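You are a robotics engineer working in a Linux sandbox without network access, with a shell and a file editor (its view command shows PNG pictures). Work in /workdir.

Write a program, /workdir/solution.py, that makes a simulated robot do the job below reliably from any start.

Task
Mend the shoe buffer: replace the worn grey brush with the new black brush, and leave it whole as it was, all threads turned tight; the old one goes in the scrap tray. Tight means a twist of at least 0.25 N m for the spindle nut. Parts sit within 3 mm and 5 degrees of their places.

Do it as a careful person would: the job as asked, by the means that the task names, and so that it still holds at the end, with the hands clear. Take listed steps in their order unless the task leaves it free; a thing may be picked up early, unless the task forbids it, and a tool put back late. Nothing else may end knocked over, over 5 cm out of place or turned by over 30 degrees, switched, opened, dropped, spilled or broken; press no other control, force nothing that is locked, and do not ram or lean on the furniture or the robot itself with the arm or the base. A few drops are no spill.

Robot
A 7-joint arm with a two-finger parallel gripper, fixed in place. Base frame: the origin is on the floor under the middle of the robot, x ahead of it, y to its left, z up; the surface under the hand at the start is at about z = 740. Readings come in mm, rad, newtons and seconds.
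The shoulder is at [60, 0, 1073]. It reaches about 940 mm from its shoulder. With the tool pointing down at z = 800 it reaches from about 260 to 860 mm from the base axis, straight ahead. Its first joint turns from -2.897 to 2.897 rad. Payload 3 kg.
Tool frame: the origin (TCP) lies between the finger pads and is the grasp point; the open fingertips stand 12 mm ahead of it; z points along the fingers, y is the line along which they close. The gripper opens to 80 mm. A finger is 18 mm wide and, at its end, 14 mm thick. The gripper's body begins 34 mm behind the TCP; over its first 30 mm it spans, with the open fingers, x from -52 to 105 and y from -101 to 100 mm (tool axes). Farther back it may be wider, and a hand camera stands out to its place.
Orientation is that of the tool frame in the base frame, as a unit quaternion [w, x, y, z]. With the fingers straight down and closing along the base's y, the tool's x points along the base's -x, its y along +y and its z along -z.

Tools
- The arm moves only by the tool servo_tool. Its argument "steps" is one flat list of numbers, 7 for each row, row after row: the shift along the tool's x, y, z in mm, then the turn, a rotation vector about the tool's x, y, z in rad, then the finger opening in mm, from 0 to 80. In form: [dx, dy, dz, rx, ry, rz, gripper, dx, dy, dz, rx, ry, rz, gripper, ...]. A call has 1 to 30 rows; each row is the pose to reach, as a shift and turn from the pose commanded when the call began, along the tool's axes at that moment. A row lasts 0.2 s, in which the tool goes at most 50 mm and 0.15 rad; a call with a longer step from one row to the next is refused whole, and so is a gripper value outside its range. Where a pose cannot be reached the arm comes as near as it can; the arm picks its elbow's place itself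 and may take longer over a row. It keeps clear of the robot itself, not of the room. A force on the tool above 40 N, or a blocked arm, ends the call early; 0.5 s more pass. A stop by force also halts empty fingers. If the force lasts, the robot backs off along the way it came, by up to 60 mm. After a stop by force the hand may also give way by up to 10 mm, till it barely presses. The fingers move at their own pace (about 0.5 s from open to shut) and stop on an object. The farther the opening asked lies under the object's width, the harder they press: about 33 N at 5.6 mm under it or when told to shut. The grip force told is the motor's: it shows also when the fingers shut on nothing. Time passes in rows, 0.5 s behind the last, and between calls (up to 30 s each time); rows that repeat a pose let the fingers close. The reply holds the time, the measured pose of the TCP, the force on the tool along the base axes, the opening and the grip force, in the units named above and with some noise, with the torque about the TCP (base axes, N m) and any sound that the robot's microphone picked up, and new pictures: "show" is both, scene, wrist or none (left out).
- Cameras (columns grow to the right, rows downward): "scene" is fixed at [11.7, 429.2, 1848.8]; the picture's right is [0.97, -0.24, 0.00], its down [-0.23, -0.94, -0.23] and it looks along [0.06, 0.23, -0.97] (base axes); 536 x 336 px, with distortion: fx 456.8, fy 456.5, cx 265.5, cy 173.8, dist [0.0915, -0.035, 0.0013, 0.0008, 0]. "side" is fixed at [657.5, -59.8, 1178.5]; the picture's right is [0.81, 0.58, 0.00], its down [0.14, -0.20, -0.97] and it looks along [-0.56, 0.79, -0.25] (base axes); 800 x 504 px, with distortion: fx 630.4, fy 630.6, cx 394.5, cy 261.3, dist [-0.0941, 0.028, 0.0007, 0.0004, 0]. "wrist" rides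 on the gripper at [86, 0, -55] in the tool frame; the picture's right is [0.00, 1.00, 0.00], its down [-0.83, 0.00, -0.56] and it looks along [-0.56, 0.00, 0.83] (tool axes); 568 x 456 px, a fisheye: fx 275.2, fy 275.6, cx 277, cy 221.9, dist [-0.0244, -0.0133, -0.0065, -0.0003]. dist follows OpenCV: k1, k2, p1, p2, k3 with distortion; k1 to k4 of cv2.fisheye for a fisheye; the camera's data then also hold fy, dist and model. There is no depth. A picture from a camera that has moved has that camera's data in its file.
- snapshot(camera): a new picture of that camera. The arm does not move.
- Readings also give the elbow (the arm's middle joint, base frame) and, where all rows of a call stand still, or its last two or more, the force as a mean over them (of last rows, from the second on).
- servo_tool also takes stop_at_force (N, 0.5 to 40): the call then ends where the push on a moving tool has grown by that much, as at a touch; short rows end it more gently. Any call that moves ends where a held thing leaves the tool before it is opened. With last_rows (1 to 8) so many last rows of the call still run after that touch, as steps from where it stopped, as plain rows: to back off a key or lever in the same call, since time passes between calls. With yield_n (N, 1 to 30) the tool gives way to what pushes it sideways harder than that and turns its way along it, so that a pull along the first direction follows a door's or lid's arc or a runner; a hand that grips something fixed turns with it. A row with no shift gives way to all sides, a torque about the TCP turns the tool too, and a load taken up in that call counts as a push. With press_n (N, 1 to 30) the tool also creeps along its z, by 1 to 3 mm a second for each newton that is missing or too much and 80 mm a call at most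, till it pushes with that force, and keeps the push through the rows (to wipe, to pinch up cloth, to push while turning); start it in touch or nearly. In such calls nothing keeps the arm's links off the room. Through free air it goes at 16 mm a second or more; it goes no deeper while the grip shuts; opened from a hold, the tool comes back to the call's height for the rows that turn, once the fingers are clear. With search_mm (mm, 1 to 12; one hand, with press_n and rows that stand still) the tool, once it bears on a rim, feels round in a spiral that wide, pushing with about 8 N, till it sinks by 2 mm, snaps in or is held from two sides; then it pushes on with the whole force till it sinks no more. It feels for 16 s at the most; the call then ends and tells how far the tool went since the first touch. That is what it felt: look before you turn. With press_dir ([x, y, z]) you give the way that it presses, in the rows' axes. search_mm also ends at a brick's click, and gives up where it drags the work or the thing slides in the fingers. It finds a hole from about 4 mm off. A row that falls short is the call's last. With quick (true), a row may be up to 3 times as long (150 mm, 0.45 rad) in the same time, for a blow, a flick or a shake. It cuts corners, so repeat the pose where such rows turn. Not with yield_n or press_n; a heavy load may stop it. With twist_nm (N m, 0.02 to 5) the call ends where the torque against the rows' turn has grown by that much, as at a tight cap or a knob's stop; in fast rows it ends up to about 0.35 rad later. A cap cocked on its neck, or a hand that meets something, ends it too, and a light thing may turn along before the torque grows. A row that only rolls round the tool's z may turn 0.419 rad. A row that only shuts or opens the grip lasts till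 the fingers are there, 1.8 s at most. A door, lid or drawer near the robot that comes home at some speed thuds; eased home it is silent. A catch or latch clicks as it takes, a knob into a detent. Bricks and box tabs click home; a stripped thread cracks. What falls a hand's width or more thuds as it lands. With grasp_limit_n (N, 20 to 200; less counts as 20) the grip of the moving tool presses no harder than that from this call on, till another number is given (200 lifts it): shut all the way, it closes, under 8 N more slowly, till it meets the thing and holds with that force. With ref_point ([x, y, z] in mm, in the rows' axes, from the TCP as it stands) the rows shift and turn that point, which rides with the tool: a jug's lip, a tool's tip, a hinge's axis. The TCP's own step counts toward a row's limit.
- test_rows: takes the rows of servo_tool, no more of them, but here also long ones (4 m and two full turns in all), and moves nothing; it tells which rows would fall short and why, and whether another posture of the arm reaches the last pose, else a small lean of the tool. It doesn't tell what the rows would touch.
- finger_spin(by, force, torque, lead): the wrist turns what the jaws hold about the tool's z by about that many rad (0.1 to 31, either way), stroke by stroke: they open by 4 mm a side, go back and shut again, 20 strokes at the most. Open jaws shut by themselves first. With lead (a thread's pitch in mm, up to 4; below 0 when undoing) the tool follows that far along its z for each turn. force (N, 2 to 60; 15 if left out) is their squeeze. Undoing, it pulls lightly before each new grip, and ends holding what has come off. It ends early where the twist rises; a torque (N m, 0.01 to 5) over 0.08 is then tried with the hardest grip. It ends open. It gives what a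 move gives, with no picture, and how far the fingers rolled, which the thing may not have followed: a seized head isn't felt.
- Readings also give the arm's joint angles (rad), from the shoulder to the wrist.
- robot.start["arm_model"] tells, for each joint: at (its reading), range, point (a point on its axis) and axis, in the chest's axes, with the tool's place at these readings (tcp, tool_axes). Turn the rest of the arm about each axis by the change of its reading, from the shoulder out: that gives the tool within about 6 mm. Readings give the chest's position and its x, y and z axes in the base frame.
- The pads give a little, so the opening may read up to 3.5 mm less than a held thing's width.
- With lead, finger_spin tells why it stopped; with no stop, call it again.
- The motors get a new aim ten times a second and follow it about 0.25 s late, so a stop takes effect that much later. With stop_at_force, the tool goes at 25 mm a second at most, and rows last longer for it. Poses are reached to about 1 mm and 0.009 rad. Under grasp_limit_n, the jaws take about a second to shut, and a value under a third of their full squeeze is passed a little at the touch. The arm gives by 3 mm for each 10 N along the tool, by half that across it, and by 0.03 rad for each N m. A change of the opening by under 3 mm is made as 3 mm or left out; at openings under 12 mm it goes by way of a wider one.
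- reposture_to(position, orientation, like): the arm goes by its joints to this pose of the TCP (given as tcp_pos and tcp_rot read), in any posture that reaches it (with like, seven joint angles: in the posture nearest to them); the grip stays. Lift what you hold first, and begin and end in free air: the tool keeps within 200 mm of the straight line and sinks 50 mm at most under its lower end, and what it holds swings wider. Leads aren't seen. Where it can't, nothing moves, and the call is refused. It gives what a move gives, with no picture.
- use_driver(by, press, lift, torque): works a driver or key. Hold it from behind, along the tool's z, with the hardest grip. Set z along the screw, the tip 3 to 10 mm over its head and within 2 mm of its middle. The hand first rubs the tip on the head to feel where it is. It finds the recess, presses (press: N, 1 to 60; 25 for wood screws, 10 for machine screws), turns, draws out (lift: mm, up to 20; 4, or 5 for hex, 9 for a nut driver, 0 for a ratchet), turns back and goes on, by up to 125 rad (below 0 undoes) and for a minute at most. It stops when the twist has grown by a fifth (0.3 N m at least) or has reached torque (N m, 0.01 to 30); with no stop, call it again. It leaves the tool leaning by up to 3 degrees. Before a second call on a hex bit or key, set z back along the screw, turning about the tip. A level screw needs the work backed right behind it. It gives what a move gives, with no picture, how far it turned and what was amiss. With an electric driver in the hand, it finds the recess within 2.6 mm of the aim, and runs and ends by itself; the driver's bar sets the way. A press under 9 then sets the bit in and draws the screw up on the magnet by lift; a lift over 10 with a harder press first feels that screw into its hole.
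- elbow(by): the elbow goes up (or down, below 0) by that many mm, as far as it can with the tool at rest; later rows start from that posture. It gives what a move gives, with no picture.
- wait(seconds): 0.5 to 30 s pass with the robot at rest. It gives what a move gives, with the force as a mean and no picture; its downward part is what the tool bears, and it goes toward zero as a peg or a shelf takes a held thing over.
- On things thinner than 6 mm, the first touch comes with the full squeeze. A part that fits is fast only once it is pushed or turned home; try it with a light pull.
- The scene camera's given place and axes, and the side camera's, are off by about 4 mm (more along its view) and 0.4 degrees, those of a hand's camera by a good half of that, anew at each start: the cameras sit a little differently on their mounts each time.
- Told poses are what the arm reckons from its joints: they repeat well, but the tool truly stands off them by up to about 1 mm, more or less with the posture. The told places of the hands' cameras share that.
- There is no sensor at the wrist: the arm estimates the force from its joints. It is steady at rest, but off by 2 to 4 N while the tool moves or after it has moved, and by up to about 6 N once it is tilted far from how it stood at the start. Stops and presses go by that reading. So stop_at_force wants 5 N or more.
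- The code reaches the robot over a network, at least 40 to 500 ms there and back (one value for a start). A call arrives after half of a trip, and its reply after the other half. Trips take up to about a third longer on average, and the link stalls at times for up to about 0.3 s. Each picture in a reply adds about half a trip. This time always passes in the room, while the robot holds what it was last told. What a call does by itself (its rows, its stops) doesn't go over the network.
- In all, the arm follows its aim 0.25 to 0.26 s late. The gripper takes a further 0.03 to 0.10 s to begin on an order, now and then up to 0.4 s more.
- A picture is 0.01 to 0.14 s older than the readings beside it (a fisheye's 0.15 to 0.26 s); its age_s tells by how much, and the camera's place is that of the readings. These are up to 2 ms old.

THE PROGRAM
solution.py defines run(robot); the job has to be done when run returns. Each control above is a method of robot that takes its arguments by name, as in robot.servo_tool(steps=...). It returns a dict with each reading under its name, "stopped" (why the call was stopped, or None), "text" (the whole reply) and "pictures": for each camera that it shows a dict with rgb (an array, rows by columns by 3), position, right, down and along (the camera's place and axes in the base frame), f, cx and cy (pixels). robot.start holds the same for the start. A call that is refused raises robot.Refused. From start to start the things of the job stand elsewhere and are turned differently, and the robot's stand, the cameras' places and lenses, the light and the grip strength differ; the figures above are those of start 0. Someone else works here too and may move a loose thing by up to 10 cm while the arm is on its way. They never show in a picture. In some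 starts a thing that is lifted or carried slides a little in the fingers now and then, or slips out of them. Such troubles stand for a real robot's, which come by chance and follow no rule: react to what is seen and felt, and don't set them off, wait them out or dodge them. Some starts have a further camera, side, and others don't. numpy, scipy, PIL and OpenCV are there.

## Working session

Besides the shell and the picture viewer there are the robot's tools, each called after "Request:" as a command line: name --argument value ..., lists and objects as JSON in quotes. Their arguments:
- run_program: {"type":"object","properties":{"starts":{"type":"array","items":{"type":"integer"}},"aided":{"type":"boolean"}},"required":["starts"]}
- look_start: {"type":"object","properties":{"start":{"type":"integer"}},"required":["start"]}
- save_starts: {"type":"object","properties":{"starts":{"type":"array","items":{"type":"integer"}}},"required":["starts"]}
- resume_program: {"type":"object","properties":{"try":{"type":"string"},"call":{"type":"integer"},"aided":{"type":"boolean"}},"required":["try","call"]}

Start 0 reads:
clock: 0.0
tcp_pos: [305.0, 282.1, 1195.4]
tcp_rot: [0.0, 0.002, 1.0, 0.0]
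contact_force: [0.0, 0.0, 0.0]
moment: [-0.01, 0.0, 0.0]
gripper_width: 80.0
gripper_force: 0.1
joint angles: [0.771, -0.588, 0.065, 2.316, 0.037, 1.414, 0.824]
elbow: [-19.8, -71.0, 1382.1]
chest position: [-0.1, -0.0, 1072.9]
chest axes: [[1.0, -0.0004, 0.0], [0.0004, 1.0, 0.0], [0.0, 0.0, 1.0]]
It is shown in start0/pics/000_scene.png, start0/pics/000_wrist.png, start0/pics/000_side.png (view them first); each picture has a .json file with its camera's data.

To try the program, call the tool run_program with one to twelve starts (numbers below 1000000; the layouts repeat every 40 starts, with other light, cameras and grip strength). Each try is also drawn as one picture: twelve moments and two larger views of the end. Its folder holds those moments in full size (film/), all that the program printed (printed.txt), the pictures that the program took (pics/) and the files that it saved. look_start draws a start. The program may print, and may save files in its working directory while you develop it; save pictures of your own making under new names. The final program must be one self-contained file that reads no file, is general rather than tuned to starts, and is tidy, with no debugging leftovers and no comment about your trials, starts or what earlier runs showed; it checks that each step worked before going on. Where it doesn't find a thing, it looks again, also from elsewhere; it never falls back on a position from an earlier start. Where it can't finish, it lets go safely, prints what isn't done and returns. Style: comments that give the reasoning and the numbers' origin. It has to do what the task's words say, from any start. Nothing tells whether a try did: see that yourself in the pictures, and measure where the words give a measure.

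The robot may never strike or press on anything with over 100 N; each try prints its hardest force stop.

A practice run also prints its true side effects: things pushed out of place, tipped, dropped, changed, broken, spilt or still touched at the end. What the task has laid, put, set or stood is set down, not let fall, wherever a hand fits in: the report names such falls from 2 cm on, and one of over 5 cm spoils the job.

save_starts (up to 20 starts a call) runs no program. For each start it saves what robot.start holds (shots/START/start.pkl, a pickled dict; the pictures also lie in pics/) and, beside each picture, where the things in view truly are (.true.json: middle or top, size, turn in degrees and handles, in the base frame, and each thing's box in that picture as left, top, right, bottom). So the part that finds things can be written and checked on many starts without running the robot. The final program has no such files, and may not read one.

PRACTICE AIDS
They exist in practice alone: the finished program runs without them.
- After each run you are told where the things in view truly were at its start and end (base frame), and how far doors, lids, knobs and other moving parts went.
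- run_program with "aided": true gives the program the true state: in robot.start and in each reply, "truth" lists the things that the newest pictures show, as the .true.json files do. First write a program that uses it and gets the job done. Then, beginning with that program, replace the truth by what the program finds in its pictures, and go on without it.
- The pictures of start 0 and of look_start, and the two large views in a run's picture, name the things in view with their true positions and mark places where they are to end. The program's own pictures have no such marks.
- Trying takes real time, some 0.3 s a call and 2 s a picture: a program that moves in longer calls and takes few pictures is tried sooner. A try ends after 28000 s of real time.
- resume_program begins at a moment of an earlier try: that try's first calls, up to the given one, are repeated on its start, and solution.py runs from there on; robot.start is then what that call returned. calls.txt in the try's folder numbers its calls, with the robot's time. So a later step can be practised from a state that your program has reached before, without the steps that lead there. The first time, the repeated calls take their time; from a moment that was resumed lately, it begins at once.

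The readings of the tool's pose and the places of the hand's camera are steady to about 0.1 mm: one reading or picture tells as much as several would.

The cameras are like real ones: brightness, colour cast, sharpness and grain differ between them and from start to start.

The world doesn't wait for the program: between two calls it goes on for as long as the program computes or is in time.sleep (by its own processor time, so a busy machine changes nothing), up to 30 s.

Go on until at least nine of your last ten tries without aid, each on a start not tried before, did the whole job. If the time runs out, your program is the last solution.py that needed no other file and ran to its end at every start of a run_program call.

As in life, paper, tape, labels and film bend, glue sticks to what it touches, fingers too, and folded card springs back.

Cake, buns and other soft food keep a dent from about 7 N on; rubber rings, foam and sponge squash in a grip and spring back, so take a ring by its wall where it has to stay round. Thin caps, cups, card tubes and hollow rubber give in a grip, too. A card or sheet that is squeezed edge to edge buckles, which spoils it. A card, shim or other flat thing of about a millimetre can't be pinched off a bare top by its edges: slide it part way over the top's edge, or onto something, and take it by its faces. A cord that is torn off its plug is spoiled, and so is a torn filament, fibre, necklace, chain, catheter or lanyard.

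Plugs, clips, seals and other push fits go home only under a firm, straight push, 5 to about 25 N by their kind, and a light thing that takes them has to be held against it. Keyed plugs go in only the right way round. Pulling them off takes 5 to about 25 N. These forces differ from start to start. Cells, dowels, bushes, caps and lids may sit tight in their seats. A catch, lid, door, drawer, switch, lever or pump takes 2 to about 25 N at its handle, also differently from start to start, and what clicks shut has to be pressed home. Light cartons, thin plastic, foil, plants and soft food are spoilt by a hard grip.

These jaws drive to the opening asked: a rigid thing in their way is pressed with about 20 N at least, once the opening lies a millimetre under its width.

```bash
cd /workdir; ls -laR . | head -50; for f in start0/pics/*.json; do echo $f; cat $f; echo; done; nproc; free -g; python3 -c "import numpy, scipy, cv2, PIL; print(numpy.__version__, scipy.__version__, cv2.__version__, PIL.__version__)"; python3 --version
```

```text
.:
total 16
drwxr-xr-x  4 agent agent 4096 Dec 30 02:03 .
drwxr-xr-x 22 root  root  4096 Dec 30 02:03 ..
drwxr-xr-x  2 agent agent 4096 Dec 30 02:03 pics
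drwxr-xr-x  3 agent agent 4096 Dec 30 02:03 start0

./pics:
total 8
drwxr-xr-x 2 agent agent 4096 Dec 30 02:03 .
drwxr-xr-x 4 agent agent 4096 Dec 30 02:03 ..

./start0:
total 12
drwxr-xr-x 3 agent agent 4096 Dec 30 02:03 .
drwxr-xr-x 4 agent agent 4096 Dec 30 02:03 ..
drwxr-xr-x 2 agent agent 4096 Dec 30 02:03 pics

./start0/pics:
total 1076
drwxr-xr-x 2 agent agent   4096 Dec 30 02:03 .
drwxr-xr-x 3 agent agent   4096 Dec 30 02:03 ..
-rw-r--r-- 1 agent agent    269 Jan  1  1970 000_scene.json
-rw-r--r-- 1 agent agent 259382 Jan  1  1970 000_scene.png
-rw-r--r-- 1 agent agent    271 Jan  1  1970 000_side.json
-rw-r--r-- 1 agent agent 457348 Jan  1  1970 000_side.png
-rw-r--r-- 1 agent agent    273 Jan  1  1970 000_wrist.json
-rw-r--r-- 1 agent agent 358485 Jan  1  1970 000_wrist.png
start0/pics/000_scene.json
{"position": [11.7, 429.2, 1848.8], "right": [0.9716, -0.2365, 0.0], "down": [-0.23, -0.9448, -0.2334], "along": [0.0552, 0.2267, -0.9724], "f": 456.8, "cx": 265.5, "cy": 173.8, "fy": 456.5, "dist": [0.0915, -0.035, 0.0013, 0.0008, 0], "model": "radial", "age_s": 0.12}
start0/pics/000_side.json
{"position": [657.5, -59.8, 1178.5], "right": [0.8141, 0.5808, 0.0], "down": [0.145, -0.2032, -0.9684], "along": [-0.5624, 0.7883, -0.2496], "f": 630.4, "cx": 394.5, "cy": 261.3, "fy": 630.6, "dist": [-0.0941, 0.028, 0.0007, 0.0004, 0], "model": "radial", "age_s": 0.111}
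start0/pics/000_wrist.json
{"position": [220.3, 283.3, 1249.7], "right": [0.0039, 1.0, -0.0005], "down": [0.8273, -0.003, 0.5619], "along": [0.5619, -0.0026, -0.8273], "f": 275.2, "cx": 277.0, "cy": 221.9, "fy": 275.6, "dist": [-0.0244, -0.0133, -0.0065, -0.0003], "model": "fisheye", "age_s": 0.201}
2
               total        used        free      shared  buff/cache   available
Mem:               3           0           3           0           0           3
Swap:              0           0           0
2.3.5 1.16.1 4.12.0 12.3.0
Python 3.13.15
```

View /workdir/start0/pics/000_scene.png

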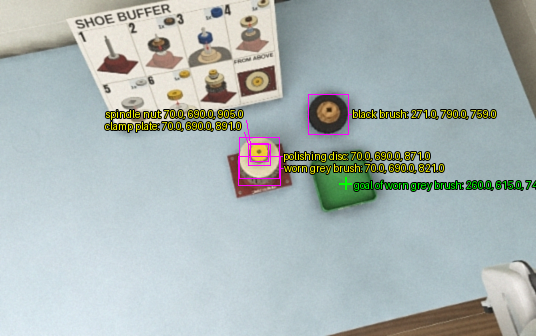

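View /workdir/start0/pics/000_wrist.png

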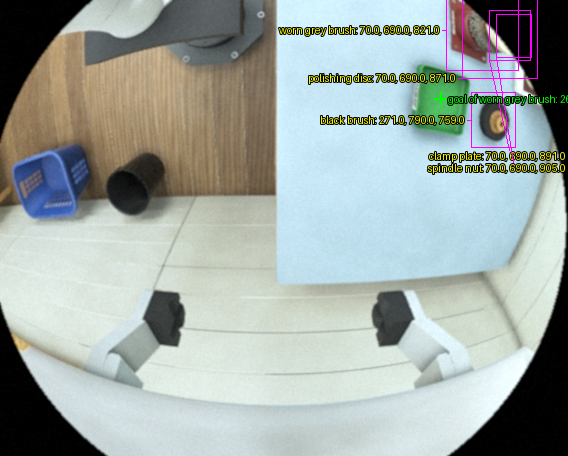

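View /workdir/start0/pics/000_side.png

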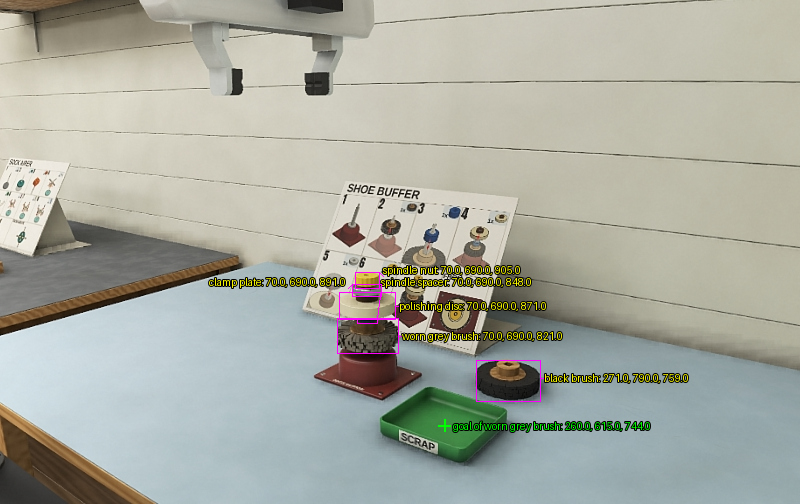

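Request:
save_starts --starts '[0,1,2,3,4,5,6,7,8,9,10,11,12,13,14,15,16,17,18,19]'

```text
shots/0: start.pkl, pics/000_scene.true.json, pics/000_wrist.true.json, pics/000_side.true.json
shots/1: start.pkl, pics/000_scene.true.json, pics/000_wrist.true.json, pics/000_side.true.json
shots/2: start.pkl, pics/000_scene.true.json, pics/000_wrist.true.json, pics/000_side.true.json
shots/3: start.pkl, pics/000_scene.true.json, pics/000_wrist.true.json, pics/000_side.true.json
shots/4: start.pkl, pics/000_scene.true.json, pics/000_wrist.true.json, pics/000_side.true.json
shots/5: start.pkl, pics/000_scene.true.json, pics/000_wrist.true.json, pics/000_side.true.json
shots/6: start.pkl, pics/000_scene.true.json, pics/000_wrist.true.json, pics/000_side.true.json
shots/7: start.pkl, pics/000_scene.true.json, pics/000_wrist.true.json, pics/000_side.true.json
shots/8: start.pkl, pics/000_scene.true.json, pics/000_wrist.true.json, pics/000_side.true.json
shots/9: start.pkl, pics/000_scene.true.json, pics/000_wrist.true.json, pics/000_side.true.json
shots/10: start.pkl, pics/000_scene.true.json, pics/000_wrist.true.json, pics/000_side.true.json
shots/11: start.pkl, pics/000_scene.true.json, pics/000_wrist.true.json, pics/000_side.true.json
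shots/12: start.pkl, pics/000_scene.true.json, pics/000_wrist.true.json, pics/000_side.true.json
shots/13: start.pkl, pics/000_scene.true.json, pics/000_wrist.true.json, pics/000_side.true.json
shots/14: start.pkl, pics/000_scene.true.json, pics/000_wrist.true.json, pics/000_side.true.json
shots/15: start.pkl, pics/000_scene.true.json, pics/000_wrist.true.json, pics/000_side.true.json
shots/16: start.pkl, pics/000_scene.true.json, pics/000_wrist.true.json, pics/000_side.true.json
shots/17: start.pkl, pics/000_scene.true.json, pics/000_wrist.true.json, pics/000_side.true.json
shots/18: start.pkl, pics/000_scene.true.json, pics/000_wrist.true.json, pics/000_side.true.json
shots/19: start.pkl, pics/000_scene.true.json, pics/000_wrist.true.json, pics/000_side.true.json
```

```bash
cd /workdir; ls shots shots/0 shots/0/pics; cat shots/0/pics/000_scene.true.json; echo; cat shots/0/pics/000_side.true.json; echo; python3 -c "
import pickle
s=pickle.load(open('shots/0/start.pkl','rb'))
for k,v in s.items():
    if k=='pictures':
        for c,p in v.items(): print(c,{a:(b if a!='rgb' else b.shape) for a,b in p.items()})
    else: print(k,v)
"
```

```text
shots:
0
1
10
11
12
13
14
15
16
17
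18
19
2
3
4
5
6
7
8
9

shots/0:
pics
start.pkl

shots/0/pics:
000_scene.json
000_scene.png
000_scene.true.json
000_side.json
000_side.png
000_side.true.json
000_wrist.json
000_wrist.png
000_wrist.true.json
{"time_s": 0.0, "things": [{"name": "black brush", "centre": [271.0, 790.0, 759.0], "size": [100.0, 100.0, 38.0], "yaw": 78.0, "tilt": 0, "foot_top_z": [740.0, 778.0], "box": [308, 94, 348, 134]}, {"name": "spindle spacer", "centre": [70.0, 690.0, 848.0], "size": [32.0, 32.0, 16.0], "yaw": 0.0, "tilt": 0, "foot_top_z": [840.0, 856.0]}, {"name": "polishing disc", "centre": [70.0, 690.0, 871.0], "size": [88.0, 88.0, 30.0], "yaw": 0.0, "tilt": 0, "foot_top_z": [856.0, 886.0], "box": [239, 137, 279, 178]}, {"name": "clamp plate", "centre": [70.0, 690.0, 891.0], "size": [46.0, 46.0, 10.0], "yaw": 0.0, "tilt": 0, "foot_top_z": [886.0, 896.0], "box": [248, 144, 270, 165]}, {"name": "spindle nut", "centre": [70.0, 690.0, 905.0], "size": [38.0, 38.0, 18.0], "yaw": 0.0, "tilt": 0, "foot_top_z": [896.0, 914.0], "box": [250, 143, 268, 161]}, {"name": "worn grey brush", "centre": [70.0, 690.0, 821.0], "size": [100.0, 100.0, 38.0], "yaw": 0.0, "tilt": 0, "foot_top_z": [802.0, 840.0], "box": [238, 156, 280, 185]}, {"name": "scrap", "top": [260.0, 615.0, 744.0], "size": [129.0, 124.0], "yaw": 0.0}]}
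{"time_s": 0.0, "things": [{"name": "black brush", "centre": [271.0, 790.0, 759.0], "size": [100.0, 100.0, 38.0], "yaw": 78.0, "tilt": 0, "foot_top_z": [740.0, 778.0], "box": [476, 360, 540, 401]}, {"name": "spindle spacer", "centre": [70.0, 690.0, 848.0], "size": [32.0, 32.0, 16.0], "yaw": 0.0, "tilt": 0, "foot_top_z": [840.0, 856.0], "box": [357, 318, 377, 323]}, {"name": "polishing disc", "centre": [70.0, 690.0, 871.0], "size": [88.0, 88.0, 30.0], "yaw": 0.0, "tilt": 0, "foot_top_z": [856.0, 886.0], "box": [339, 292, 395, 319]}, {"name": "clamp plate", "centre": [70.0, 690.0, 891.0], "size": [46.0, 46.0, 10.0], "yaw": 0.0, "tilt": 0, "foot_top_z": [886.0, 896.0], "box": [352, 284, 381, 296]}, {"name": "spindle nut", "centre": [70.0, 690.0, 905.0], "size": [38.0, 38.0, 18.0], "yaw": 0.0, "tilt": 0, "foot_top_z": [896.0, 914.0], "box": [355, 272, 379, 288]}, {"name": "worn grey brush", "centre": [70.0, 690.0, 821.0], "size": [100.0, 100.0, 38.0], "yaw": 0.0, "tilt": 0, "foot_top_z": [802.0, 840.0], "box": [337, 318, 398, 353]}, {"name": "scrap", "top": [260.0, 615.0, 744.0], "size": [129.0, 124.0], "yaw": 0.0}]}
stopped None
text clock: 0.0
tcp_pos: [305.0, 282.1, 1195.4]
tcp_rot: [0.0, 0.002, 1.0, 0.0]
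contact_force: [0.0, 0.0, 0.0]
moment: [-0.01, 0.0, 0.0]
gripper_width: 80.0
gripper_force: 0.1
joint angles: [0.771, -0.588, 0.065, 2.316, 0.037, 1.414, 0.824]
elbow: [-19.8, -71.0, 1382.1]
chest position: [-0.1, -0.0, 1072.9]
chest axes: [[1.0, -0.0004, 0.0], [0.0004, 1.0, 0.0], [0.0, 0.0, 1.0]]
clock 0.0
tcp_pos [305.0, 282.1, 1195.4]
tcp_rot [0.0, 0.002, 1.0, 0.0]
contact_force [0.0, 0.0, 0.0]
moment [-0.01, 0.0, 0.0]
gripper_width 80.0
gripper_force 0.1
joint angles [0.771, -0.588, 0.065, 2.316, 0.037, 1.414, 0.824]
elbow [-19.8, -71.0, 1382.1]
chest position [-0.1, -0.0, 1072.9]
chest axes [[1.0, -0.0004, 0.0], [0.0004, 1.0, 0.0], [0.0, 0.0, 1.0]]
scene {'position': array([  11.7,  429.2, 1848.8]), 'right': array([ 0.9716, -0.2365,  0.    ]), 'down': array([-0.23  , -0.9448, -0.2334]), 'along': array([ 0.0552,  0.2267, -0.9724]), 'f': 456.8, 'cx': 265.5, 'cy': 173.8, 'fy': 456.5, 'dist': array([ 0.0915, -0.035 ,  0.0013,  0.0008,  0.    ]), 'model': 'radial', 'age_s': 0.12, 'rgb': (336, 536, 3)}
wrist {'position': array([ 220.3,  283.3, 1249.7]), 'right': array([ 3.9e-03,  1.0e+00, -5.0e-04]), 'down': array([ 0.8273, -0.003 ,  0.5619]), 'along': array([ 0.5619, -0.0026, -0.8273]), 'f': 275.2, 'cx': 277.0, 'cy': 221.9, 'fy': 275.6, 'dist': array([-0.0244, -0.0133, -0.0065, -0.0003]), 'model': 'fisheye', 'age_s': 0.201, 'rgb': (456, 568, 3)}
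side {'position': array([ 657.5,  -59.8, 1178.5]), 'right': array([0.8141, 0.5808, 0.    ]), 'down': array([ 0.145 , -0.2032, -0.9684]), 'along': array([-0.5624,  0.7883, -0.2496]), 'f': 630.4, 'cx': 394.5, 'cy': 261.3, 'fy': 630.6, 'dist': array([-0.0941,  0.028 ,  0.0007,  0.0004,  0.    ]), 'model': 'radial', 'age_s': 0.111, 'rgb': (504, 800, 3)}
arm_model {'at': [0.77196, -0.5887, 0.06423, 2.31675, 0.03665, 1.41319, 0.8231], 'range': [[-2.86234, 2.86234], [-1.72788, 1.72788], [-2.86234, 2.86234], [0.10472, 3.03687], [-2.86234, 2.86234], [-0.57596, 3.12414], [-3.64774, 2.07694]], 'point': [[60.0, 0.0, 0.0], [60.0, 0.0, 0.0], [-65.7, -122.4, 262.8], [-20.4, -70.8, 308.5], [245.1, 217.9, 329.5], [245.1, 217.9, 329.5], [305.1, 282.2, 222.4]], 'axis': [[0.0, 0.0, 1.0], [-0.6975, 0.7166, 0.0], [-0.3979, -0.3873, 0.8316], [-0.7343, 0.6778, -0.0356], [0.6739, 0.7218, -0.1574], [-0.7309, 0.6825, 0.0006], [-0.0008, 0.0, -1.0]], 'slides': [False, False, False, False, False, False, False], 'tcp': [305.0, 282.2, 122.4], 'tool_axes': [[-1.0, 0.0035, 0.0008], [0.0035, 1.0, 0.0], [-0.0008, 0.0, -1.0]]}
```

Request:
save_starts --starts '[20,21,22,23,24,25,26,27,28,29,30,31,32,33,34,35,36,37,38,39]'

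```text
shots/20: start.pkl, pics/000_scene.true.json, pics/000_wrist.true.json, pics/000_side.true.json
shots/21: start.pkl, pics/000_scene.true.json, pics/000_wrist.true.json, pics/000_side.true.json
shots/22: start.pkl, pics/000_scene.true.json, pics/000_wrist.true.json, pics/000_side.true.json
shots/23: start.pkl, pics/000_scene.true.json, pics/000_wrist.true.json, pics/000_side.true.json
shots/24: start.pkl, pics/000_scene.true.json, pics/000_wrist.true.json, pics/000_side.true.json
shots/25: start.pkl, pics/000_scene.true.json, pics/000_wrist.true.json, pics/000_side.true.json
shots/26: start.pkl, pics/000_scene.true.json, pics/000_wrist.true.json, pics/000_side.true.json
shots/27: start.pkl, pics/000_scene.true.json, pics/000_wrist.true.json, pics/000_side.true.json
shots/28: start.pkl, pics/000_scene.true.json, pics/000_wrist.true.json, pics/000_side.true.json
shots/29: start.pkl, pics/000_scene.true.json, pics/000_wrist.true.json, pics/000_side.true.json
shots/30: start.pkl, pics/000_scene.true.json, pics/000_wrist.true.json, pics/000_side.true.json
shots/31: start.pkl, pics/000_scene.true.json, pics/000_wrist.true.json, pics/000_side.true.json
shots/32: start.pkl, pics/000_scene.true.json, pics/000_wrist.true.json, pics/000_side.true.json
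shots/33: start.pkl, pics/000_scene.true.json, pics/000_wrist.true.json, pics/000_side.true.json
shots/34: start.pkl, pics/000_scene.true.json, pics/000_wrist.true.json, pics/000_side.true.json
shots/35: start.pkl, pics/000_scene.true.json, pics/000_wrist.true.json, pics/000_side.true.json
shots/36: start.pkl, pics/000_scene.true.json, pics/000_wrist.true.json, pics/000_side.true.json
shots/37: start.pkl, pics/000_scene.true.json, pics/000_wrist.true.json, pics/000_side.true.json
shots/38: start.pkl, pics/000_scene.true.json, pics/000_wrist.true.json, pics/000_side.true.json
shots/39: start.pkl, pics/000_scene.true.json, pics/000_wrist.true.json, pics/000_side.true.json
```

```bash
cd /workdir; mkdir -p view; python3 -c "
import pickle, json, glob
import numpy as np
for i in range(40):
    s=pickle.load(open(f'shots/{i}/start.pkl','rb'))
    th={}
    for f in glob.glob(f'shots/{i}/pics/*.true.json'):
        for t in json.load(open(f))['things']: th[t['name']]=t
    print(i, list(s['pictures']), s['tcp_pos'], s['tcp_rot'], 'chest', s['chest position'], s['pictures']['scene']['position'], s['pictures']['scene']['rgb'].shape, s['pictures']['wrist']['rgb'].shape)
    for n,t in th.items(): print('    ',n,t.get('centre',t.get('top')),t['size'],t['yaw'],t.get('foot_top_z'))
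" > view/all.txt; head -150 view/all.txt
python3 -c "
from PIL import Image
for k in range(2):
    W=Image.new('RGB',(536*4,336*5))
    for j in range(20):
        im=Image.open(f'shots/{k*20+j}/pics/000_scene.png').resize((536,336))
        W.paste(im,((j%4)*536,(j//4)*336))
    W.save(f'view/scenes{k}.png')
im=Image.open('shots/0/pics/000_side.png').crop((290,170,560,470)).resize((1080,1200),Image.LANCZOS); im.save('view/side0.png')
"
```

```text
0 ['scene', 'wrist', 'side'] [305.0, 282.1, 1195.4] [0.0, 0.002, 1.0, 0.0] chest [-0.1, -0.0, 1072.9] [  11.7  429.2 1848.8] (336, 536, 3) (456, 568, 3)
     black brush [271.0, 790.0, 759.0] [100.0, 100.0, 38.0] 78.0 [740.0, 778.0]
     spindle spacer [70.0, 690.0, 848.0] [32.0, 32.0, 16.0] 0.0 [840.0, 856.0]
     polishing disc [70.0, 690.0, 871.0] [88.0, 88.0, 30.0] 0.0 [856.0, 886.0]
     clamp plate [70.0, 690.0, 891.0] [46.0, 46.0, 10.0] 0.0 [886.0, 896.0]
     spindle nut [70.0, 690.0, 905.0] [38.0, 38.0, 18.0] 0.0 [896.0, 914.0]
     worn grey brush [70.0, 690.0, 821.0] [100.0, 100.0, 38.0] 0.0 [802.0, 840.0]
     scrap [260.0, 615.0, 744.0] [129.0, 124.0] 0.0 None
1 ['scene', 'wrist', 'side'] [373.9, -87.8, 1174.8] [0.001, 0.0, 1.0, 0.001] chest [-0.2, -0.0, 1073.1] [ 369.9  143.8 1788.3] (336, 536, 3) (456, 568, 3)
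     black brush [722.0, 110.0, 759.0] [100.0, 100.0, 38.0] 127.0 [740.0, 778.0]
     polishing disc [640.0, 230.0, 871.0] [88.0, 88.0, 30.0] -90.0 [856.0, 886.0]
     clamp plate [640.0, 230.0, 891.0] [46.0, 46.0, 10.0] -90.0 [886.0, 896.0]
     spindle nut [640.0, 230.0, 905.0] [38.0, 38.0, 18.0] -90.0 [896.0, 914.0]
     worn grey brush [640.0, 230.0, 821.0] [100.0, 100.0, 38.0] -90.0 [802.0, 840.0]
     scrap [565.0, 40.0, 744.0] [129.0, 124.0] -90.0 None
2 ['scene', 'wrist', 'side'] [214.5, -460.5, 1130.6] [0.0, 0.0, 1.0, 0.0] chest [-0.1, 0.1, 1073.0] [ 306.5 -108.8 2169.8] (336, 536, 3) (456, 568, 3)
     black brush [605.0, -543.0, 759.0] [100.0, 100.0, 38.0] 59.0 [740.0, 778.0]
     polishing disc [651.0, -325.0, 871.0] [88.0, 88.0, 30.0] -135.0 [856.0, 886.0]
     clamp plate [651.0, -325.0, 891.0] [46.0, 46.0, 10.0] -135.0 [886.0, 896.0]
     spindle nut [651.0, -325.0, 905.0] [38.0, 38.0, 18.0] -135.0 [896.0, 914.0]
     worn grey brush [651.0, -325.0, 821.0] [100.0, 100.0, 38.0] -135.0 [802.0, 840.0]
     scrap [463.0, -407.0, 744.0] [129.0, 124.0] -135.0 None
3 ['scene', 'wrist', 'side'] [-140.7, 375.8, 1202.5] [0.001, -0.001, 1.0, 0.0] chest [0.0, -0.1, 1073.0] [ 257.5  384.2 1844.5] (336, 536, 3) (456, 568, 3)
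     black brush [424.0, 706.0, 759.0] [100.0, 100.0, 38.0] -152.0 [740.0, 778.0]
     spindle spacer [70.0, 690.0, 848.0] [32.0, 32.0, 16.0] 0.0 [840.0, 856.0]
     polishing disc [70.0, 690.0, 871.0] [88.0, 88.0, 30.0] 0.0 [856.0, 886.0]
     clamp plate [70.0, 690.0, 891.0] [46.0, 46.0, 10.0] 0.0 [886.0, 896.0]
     spindle nut [70.0, 690.0, 905.0] [38.0, 38.0, 18.0] 0.0 [896.0, 914.0]
     worn grey brush [70.0, 690.0, 821.0] [100.0, 100.0, 38.0] 0.0 [802.0, 840.0]
     scrap [260.0, 615.0, 744.0] [129.0, 124.0] 0.0 None
4 ['scene', 'wrist', 'side'] [394.4, -35.8, 1175.7] [0.0, -0.001, 1.0, 0.0] chest [0.0, -0.1, 1073.1] [ 468.7  -38.5 1791.7] (336, 536, 3) (456, 568, 3)
     black brush [864.0, 40.0, 759.0] [100.0, 100.0, 38.0] -147.0 [740.0, 778.0]
     spindle spacer [740.0, 280.0, 848.0] [32.0, 32.0, 16.0] -90.0 [840.0, 856.0]
     polishing disc [740.0, 280.0, 871.0] [88.0, 88.0, 30.0] -90.0 [856.0, 886.0]
     clamp plate [740.0, 280.0, 891.0] [46.0, 46.0, 10.0] -90.0 [886.0, 896.0]
     spindle nut [740.0, 280.0, 905.0] [38.0, 38.0, 18.0] -90.0 [896.0, 914.0]
     worn grey brush [740.0, 280.0, 821.0] [100.0, 100.0, 38.0] -90.0 [802.0, 840.0]
     scrap [665.0, 90.0, 744.0] [129.0, 124.0] -90.0 None
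5 ['scene', 'wrist', 'side'] [525.4, -107.1, 1138.0] [0.0, 0.0, 1.0, 0.001] chest [-0.0, -0.1, 1073.2] [ 399.4  -13.6 1845.9] (336, 536, 3) (456, 568, 3)
     black brush [749.0, 262.0, 759.0] [100.0, 100.0, 38.0] -109.0 [740.0, 778.0]
     spindle spacer [640.0, 380.0, 848.0] [32.0, 32.0, 16.0] -90.0 [840.0, 856.0]
     polishing disc [640.0, 380.0, 871.0] [88.0, 88.0, 30.0] -90.0 [856.0, 886.0]
     clamp plate [640.0, 380.0, 891.0] [46.0, 46.0, 10.0] -90.0 [886.0, 896.0]
     spindle nut [640.0, 380.0, 905.0] [38.0, 38.0, 18.0] -90.0 [896.0, 914.0]
     worn grey brush [640.0, 380.0, 821.0] [100.0, 100.0, 38.0] -90.0 [802.0, 840.0]
     scrap [565.0, 190.0, 744.0] [129.0, 124.0] -90.0 None
6 ['scene', 'wrist', 'side'] [473.5, 253.0, 1098.2] [0.0, 0.0, 1.0, 0.0] chest [-0.0, -0.1, 1073.1] [ 403.1  -67.6 1735.8] (336, 536, 3) (456, 568, 3)
     black brush [713.0, 110.0, 759.0] [100.0, 100.0, 38.0] 74.0 [740.0, 778.0]
     polishing disc [640.0, 230.0, 871.0] [88.0, 88.0, 30.0] -90.0 [856.0, 886.0]
     clamp plate [640.0, 230.0, 891.0] [46.0, 46.0, 10.0] -90.0 [886.0, 896.0]
     spindle nut [640.0, 230.0, 905.0] [38.0, 38.0, 18.0] -90.0 [896.0, 914.0]
     worn grey brush [640.0, 230.0, 821.0] [100.0, 100.0, 38.0] -90.0 [802.0, 840.0]
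     scrap [565.0, 40.0, 744.0] [129.0, 124.0] -90.0 None
     scrap tray [565.0, 40.0, 752.0] [135.0, 130.0, 24.0] -90.0 [740.0, 764.0]
7 ['scene', 'wrist', 'side'] [517.6, 2.6, 1099.6] [0.0, 0.0, 1.0, 0.0] chest [-0.0, -0.1, 1073.0] [ 239.7  295.8 2094.7] (336, 536, 3) (456, 568, 3)
     black brush [867.0, 119.0, 759.0] [100.0, 100.0, 38.0] -101.0 [740.0, 778.0]
     spindle spacer [740.0, 280.0, 848.0] [32.0, 32.0, 16.0] -90.0 [840.0, 856.0]
     polishing disc [740.0, 280.0, 871.0] [88.0, 88.0, 30.0] -90.0 [856.0, 886.0]
     clamp plate [740.0, 280.0, 891.0] [46.0, 46.0, 10.0] -90.0 [886.0, 896.0]
     spindle nut [740.0, 280.0, 905.0] [38.0, 38.0, 18.0] -90.0 [896.0, 914.0]
     worn grey brush [740.0, 280.0, 821.0] [100.0, 100.0, 38.0] -90.0 [802.0, 840.0]
     scrap [665.0, 90.0, 744.0] [129.0, 124.0] -90.0 None
     scrap tray [665.0, 90.0, 752.0] [135.0, 130.0, 24.0] -90.0 [740.0, 764.0]
8 ['scene', 'wrist', 'side'] [507.2, 38.8, 1114.0] [0.002, 0.001, 1.0, 0.001] chest [-0.0, 0.0, 1073.0] [ 460.6  153.8 1822.9] (336, 536, 3) (456, 568, 3)
     black brush [870.0, -36.0, 759.0] [100.0, 100.0, 38.0] -131.0 [740.0, 778.0]
     polishing disc [740.0, 180.0, 871.0] [88.0, 88.0, 30.0] -90.0 [856.0, 886.0]
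     clamp plate [740.0, 180.0, 891.0] [46.0, 46.0, 10.0] -90.0 [886.0, 896.0]
     spindle nut [740.0, 180.0, 905.0] [38.0, 38.0, 18.0] -90.0 [896.0, 914.0]
     worn grey brush [740.0, 180.0, 821.0] [100.0, 100.0, 38.0] -90.0 [802.0, 840.0]
     scrap [665.0, -10.0, 744.0] [129.0, 124.0] -90.0 None
     scrap tray [665.0, -10.0, 752.0] [135.0, 130.0, 24.0] -90.0 [740.0, 764.0]
9 ['scene', 'wrist', 'side'] [383.2, 296.7, 1169.4] [0.0, 0.0, 1.0, 0.0] chest [-0.0, 0.0, 1072.9] [ 368.8  197.8 1812.6] (336, 536, 3) (456, 568, 3)
     black brush [922.0, 74.0, 759.0] [100.0, 100.0, 38.0] 152.0 [740.0, 778.0]
     polishing disc [740.0, 280.0, 871.0] [88.0, 88.0, 30.0] -90.0 [856.0, 886.0]
     clamp plate [740.0, 280.0, 891.0] [46.0, 46.0, 10.0] -90.0 [886.0, 896.0]
     spindle nut [740.0, 280.0, 905.0] [38.0, 38.0, 18.0] -90.0 [896.0, 914.0]
     worn grey brush [740.0, 280.0, 821.0] [100.0, 100.0, 38.0] -90.0 [802.0, 840.0]
     scrap [665.0, 90.0, 744.0] [129.0, 124.0] -90.0 None
10 ['scene', 'wrist', 'side'] [466.0, 276.1, 1147.2] [0.0, 0.0, 1.0, 0.0] chest [0.1, -0.0, 1073.0] [ 470.8  197.  1811.2] (336, 536, 3) (456, 568, 3)
     black brush [801.0, 16.0, 759.0] [100.0, 100.0, 38.0] -107.0 [740.0, 778.0]
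     spindle spacer [690.0, 230.0, 848.0] [32.0, 32.0, 16.0] -90.0 [840.0, 856.0]
     polishing disc [690.0, 230.0, 871.0] [88.0, 88.0, 30.0] -90.0 [856.0, 886.0]
     clamp plate [690.0, 230.0, 891.0] [46.0, 46.0, 10.0] -90.0 [886.0, 896.0]
     spindle nut [690.0, 230.0, 905.0] [38.0, 38.0, 18.0] -90.0 [896.0, 914.0]
     worn grey brush [690.0, 230.0, 821.0] [100.0, 100.0, 38.0] -90.0 [802.0, 840.0]
     scrap [615.0, 40.0, 744.0] [129.0, 124.0] -90.0 None
11 ['scene', 'wrist', 'side'] [422.6, 279.8, 1178.8] [0.0, -0.001, 1.0, 0.0] chest [0.1, -0.1, 1072.8] [ 446.7  188.9 1795.9] (336, 536, 3) (456, 568, 3)
     black brush [837.0, 10.0, 759.0] [100.0, 100.0, 38.0] -33.0 [740.0, 778.0]
     polishing disc [740.0, 180.0, 871.0] [88.0, 88.0, 30.0] -90.0 [856.0, 886.0]
     clamp plate [740.0, 180.0, 891.0] [46.0, 46.0, 10.0] -90.0 [886.0, 896.0]
     spindle nut [740.0, 180.0, 905.0] [38.0, 38.0, 18.0] -90.0 [896.0, 914.0]
     worn grey brush [740.0, 180.0, 821.0] [100.0, 100.0, 38.0] -90.0 [802.0, 840.0]
     scrap [665.0, -10.0, 744.0] [129.0, 124.0] -90.0 None
12 ['scene', 'wrist', 'side'] [277.9, 397.8, 1167.4] [0.0, 0.0, 1.0, 0.0] chest [-0.1, -0.1, 1073.0] [ 323.8  355.5 1805.1] (336, 536, 3) (456, 568, 3)
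     black brush [765.0, 341.0, 759.0] [100.0, 100.0, 38.0] -171.0 [740.0, 778.0]
     spindle spacer [640.0, 380.0, 848.0] [32.0, 32.0, 16.0] -90.0 [840.0, 856.0]
     polishing disc [640.0, 380.0, 871.0] [88.0, 88.0, 30.0] -90.0 [856.0, 886.0]
     clamp plate [640.0, 380.0, 891.0] [46.0, 46.0, 10.0] -90.0 [886.0, 896.0]
     spindle nut [640.0, 380.0, 905.0] [38.0, 38.0, 18.0] -90.0 [896.0, 914.0]
     worn grey brush [640.0, 380.0, 821.0] [100.0, 100.0, 38.0] -90.0 [802.0, 840.0]
     scrap [565.0, 190.0, 744.0] [129.0, 124.0] -90.0 None
13 ['scene', 'wrist', 'side'] [378.1, 56.6, 1146.2] [0.0, 0.0, 1.0, 0.0] chest [0.1, 0.1, 1073.1] [ 456.8  293.2 1807.7] (336, 536, 3) (456, 568, 3)
     black brush [885.0, -82.0, 759.0] [100.0, 100.0, 38.0] -66.0 [740.0, 778.0]
     spindle spacer [740.0, 180.0, 848.0] [32.0, 32.0, 16.0] -90.0 [840.0, 856.0]
     polishing disc [740.0, 180.0, 871.0] [88.0, 88.0, 30.0] -90.0 [856.0, 886.0]
     clamp plate [740.0, 180.0, 891.0] [46.0, 46.0, 10.0] -90.0 [886.0, 896.0]
     spindle nut [740.0, 180.0, 905.0] [38.0, 38.0, 18.0] -90.0 [896.0, 914.0]
     worn grey brush [740.0, 180.0, 821.0] [100.0, 100.0, 38.0] -90.0 [802.0, 840.0]
     scrap [665.0, -10.0, 744.0] [129.0, 124.0] -90.0 None
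14 ['scene', 'wrist', 'side'] [318.3, -205.4, 1132.6] [0.0, -0.001, 1.0, 0.0] chest [0.0, -0.0, 1073.0] [ 335.3    5.7 1809.2] (336, 536, 3) (456, 568, 3)
     black brush [765.0, 34.0, 759.0] [100.0, 100.0, 38.0] 168.0 [740.0, 778.0]
     spindle spacer [690.0, 180.0, 848.0] [32.0, 32.0, 16.0] -90.0 [840.0, 856.0]
     polishing disc [690.0, 180.0, 871.0] [88.0, 88.0, 30.0] -90.0 [856.0, 886.0]
     clamp plate [690.0, 180.0, 891.0] [46.0, 46.0, 10.0] -90.0 [886.0, 896.0]
     spindle nut [690.0, 180.0, 905.0] [38.0, 38.0, 18.0] -90.0 [896.0, 914.0]
     worn grey brush [690.0, 180.0, 821.0] [100.0, 100.0, 38.0] -90.0 [802.0, 840.0]
     scrap [615.0, -10.0, 744.0] [129.0, 124.0] -90.0 None
15 ['scene', 'wrist', 'side'] [499.7, -34.4, 1172.3] [0.0, -0.001, 1.0, 0.0] chest [0.2, 0.1, 1073.0] [ 541.5 -170.4 1815.8] (336, 536, 3) (456, 568, 3)
     black brush [587.0, -563.0, 759.0] [100.0, 100.0, 38.0] -55.0 [740.0, 778.0]
     polishing disc [686.0, -361.0, 871.0] [88.0, 88.0, 30.0] -135.0 [856.0, 886.0]
     clamp plate [686.0, -361.0, 891.0] [46.0, 46.0, 10.0] -135.0 [886.0, 896.0]
     spindle nut [686.0, -361.0, 905.0] [38.0, 38.0, 18.0] -135.0 [896.0, 914.0]
     worn grey brush [686.0, -361.0, 821.0] [100.0, 100.0, 38.0] -135.0 [802.0, 840.0]
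     scrap [498.0, -442.0, 744.0] [129.0, 124.0] -135.0 None
16 ['scene', 'wrist', 'side'] [-95.4, 482.8, 1145.7] [0.0, -0.001, 1.0, -0.001] chest [0.0, 0.0, 1072.9] [  38.7  519.2 1853.1] (336, 536, 3) (456, 568, 3)
     black brush [295.0, 848.0, 759.0] [100.0, 100.0, 38.0] 145.0 [740.0, 778.0]
     spindle spacer [20.0, 740.0, 848.0] [32.0, 32.0, 16.0] 0.0 [840.0, 856.0]
     polishing disc [20.0, 740.0, 871.0] [88.0, 88.0, 30.0] 0.0 [856.0, 886.0]
     clamp plate [20.0, 740.0, 891.0] [46.0, 46.0, 10.0] 0.0 [886.0, 896.0]
     spindle nut [20.0, 740.0, 905.0] [38.0, 38.0, 18.0] 0.0 [896.0, 914.0]
     worn grey brush [20.0, 740.0, 821.0] [100.0, 100.0, 38.0] 0.0 [802.0, 840.0]
     scrap [210.0, 665.0, 744.0] [129.0, 124.0] 0.0 None
17 ['scene', 'wrist', 'side'] [529.1, -121.0, 1144.5] [0.0, -0.001, 1.0, 0.0] chest [0.2, 0.1, 1073.0] [ 494.6  153.6 1878.5] (336, 536, 3) (456, 568, 3)
     black brush [724.0, 66.0, 759.0] [100.0, 100.0, 38.0] 16.0 [740.0, 778.0]
     polishing disc [640.0, 280.0, 871.0] [88.0, 88.0, 30.0] -90.0 [856.0, 886.0]
     clamp plate [640.0, 280.0, 891.0] [46.0, 46.0, 10.0] -90.0 [886.0, 896.0]
     spindle nut [640.0, 280.0, 905.0] [38.0, 38.0, 18.0] -90.0 [896.0, 914.0]
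     worn grey brush [640.0, 280.0, 821.0] [100.0, 100.0, 38.0] -90.0 [802.0, 840.0]
     scrap [565.0, 90.0, 744.0] [129.0, 124.0] -90.0 None
18 ['scene', 'wrist', 'side'] [386.8, 364.6, 1187.8] [0.0, 0.0, 1.0, 0.0] chest [-0.1, -0.1, 1072.9] [  99.9  483.5 2117.4] (336, 536, 3) (456, 568, 3)
     black brush [626.0, 544.0, 759.0] [100.0, 100.0, 38.0] 166.0 [740.0, 778.0]
     polishing disc [396.0, 651.0, 871.0] [88.0, 88.0, 30.0] -45.0 [856.0, 886.0]
     clamp plate [396.0, 651.0, 891.0] [46.0, 46.0, 10.0] -45.0 [886.0, 896.0]
     spindle nut [396.0, 651.0, 905.0] [38.0, 38.0, 18.0] -45.0 [896.0, 914.0]
     worn grey brush [396.0, 651.0, 821.0] [100.0, 100.0, 38.0] -45.0 [802.0, 840.0]
     scrap [477.0, 463.0, 744.0] [129.0, 124.0] -45.0 None
19 ['scene', 'wrist', 'side'] [104.2, 380.7, 1120.6] [0.0, 0.001, 1.0, 0.0] chest [0.1, -0.2, 1073.0] [  64.8  353.9 1735.8] (336, 536, 3) (456, 568, 3)
     black brush [283.0, 762.0, 759.0] [100.0, 100.0, 38.0] 6.0 [740.0, 778.0]
     polishing disc [70.0, 690.0, 871.0] [88.0, 88.0, 30.0] 0.0 [856.0, 886.0]
     clamp plate [70.0, 690.0, 891.0] [46.0, 46.0, 10.0] 0.0 [886.0, 896.0]
```

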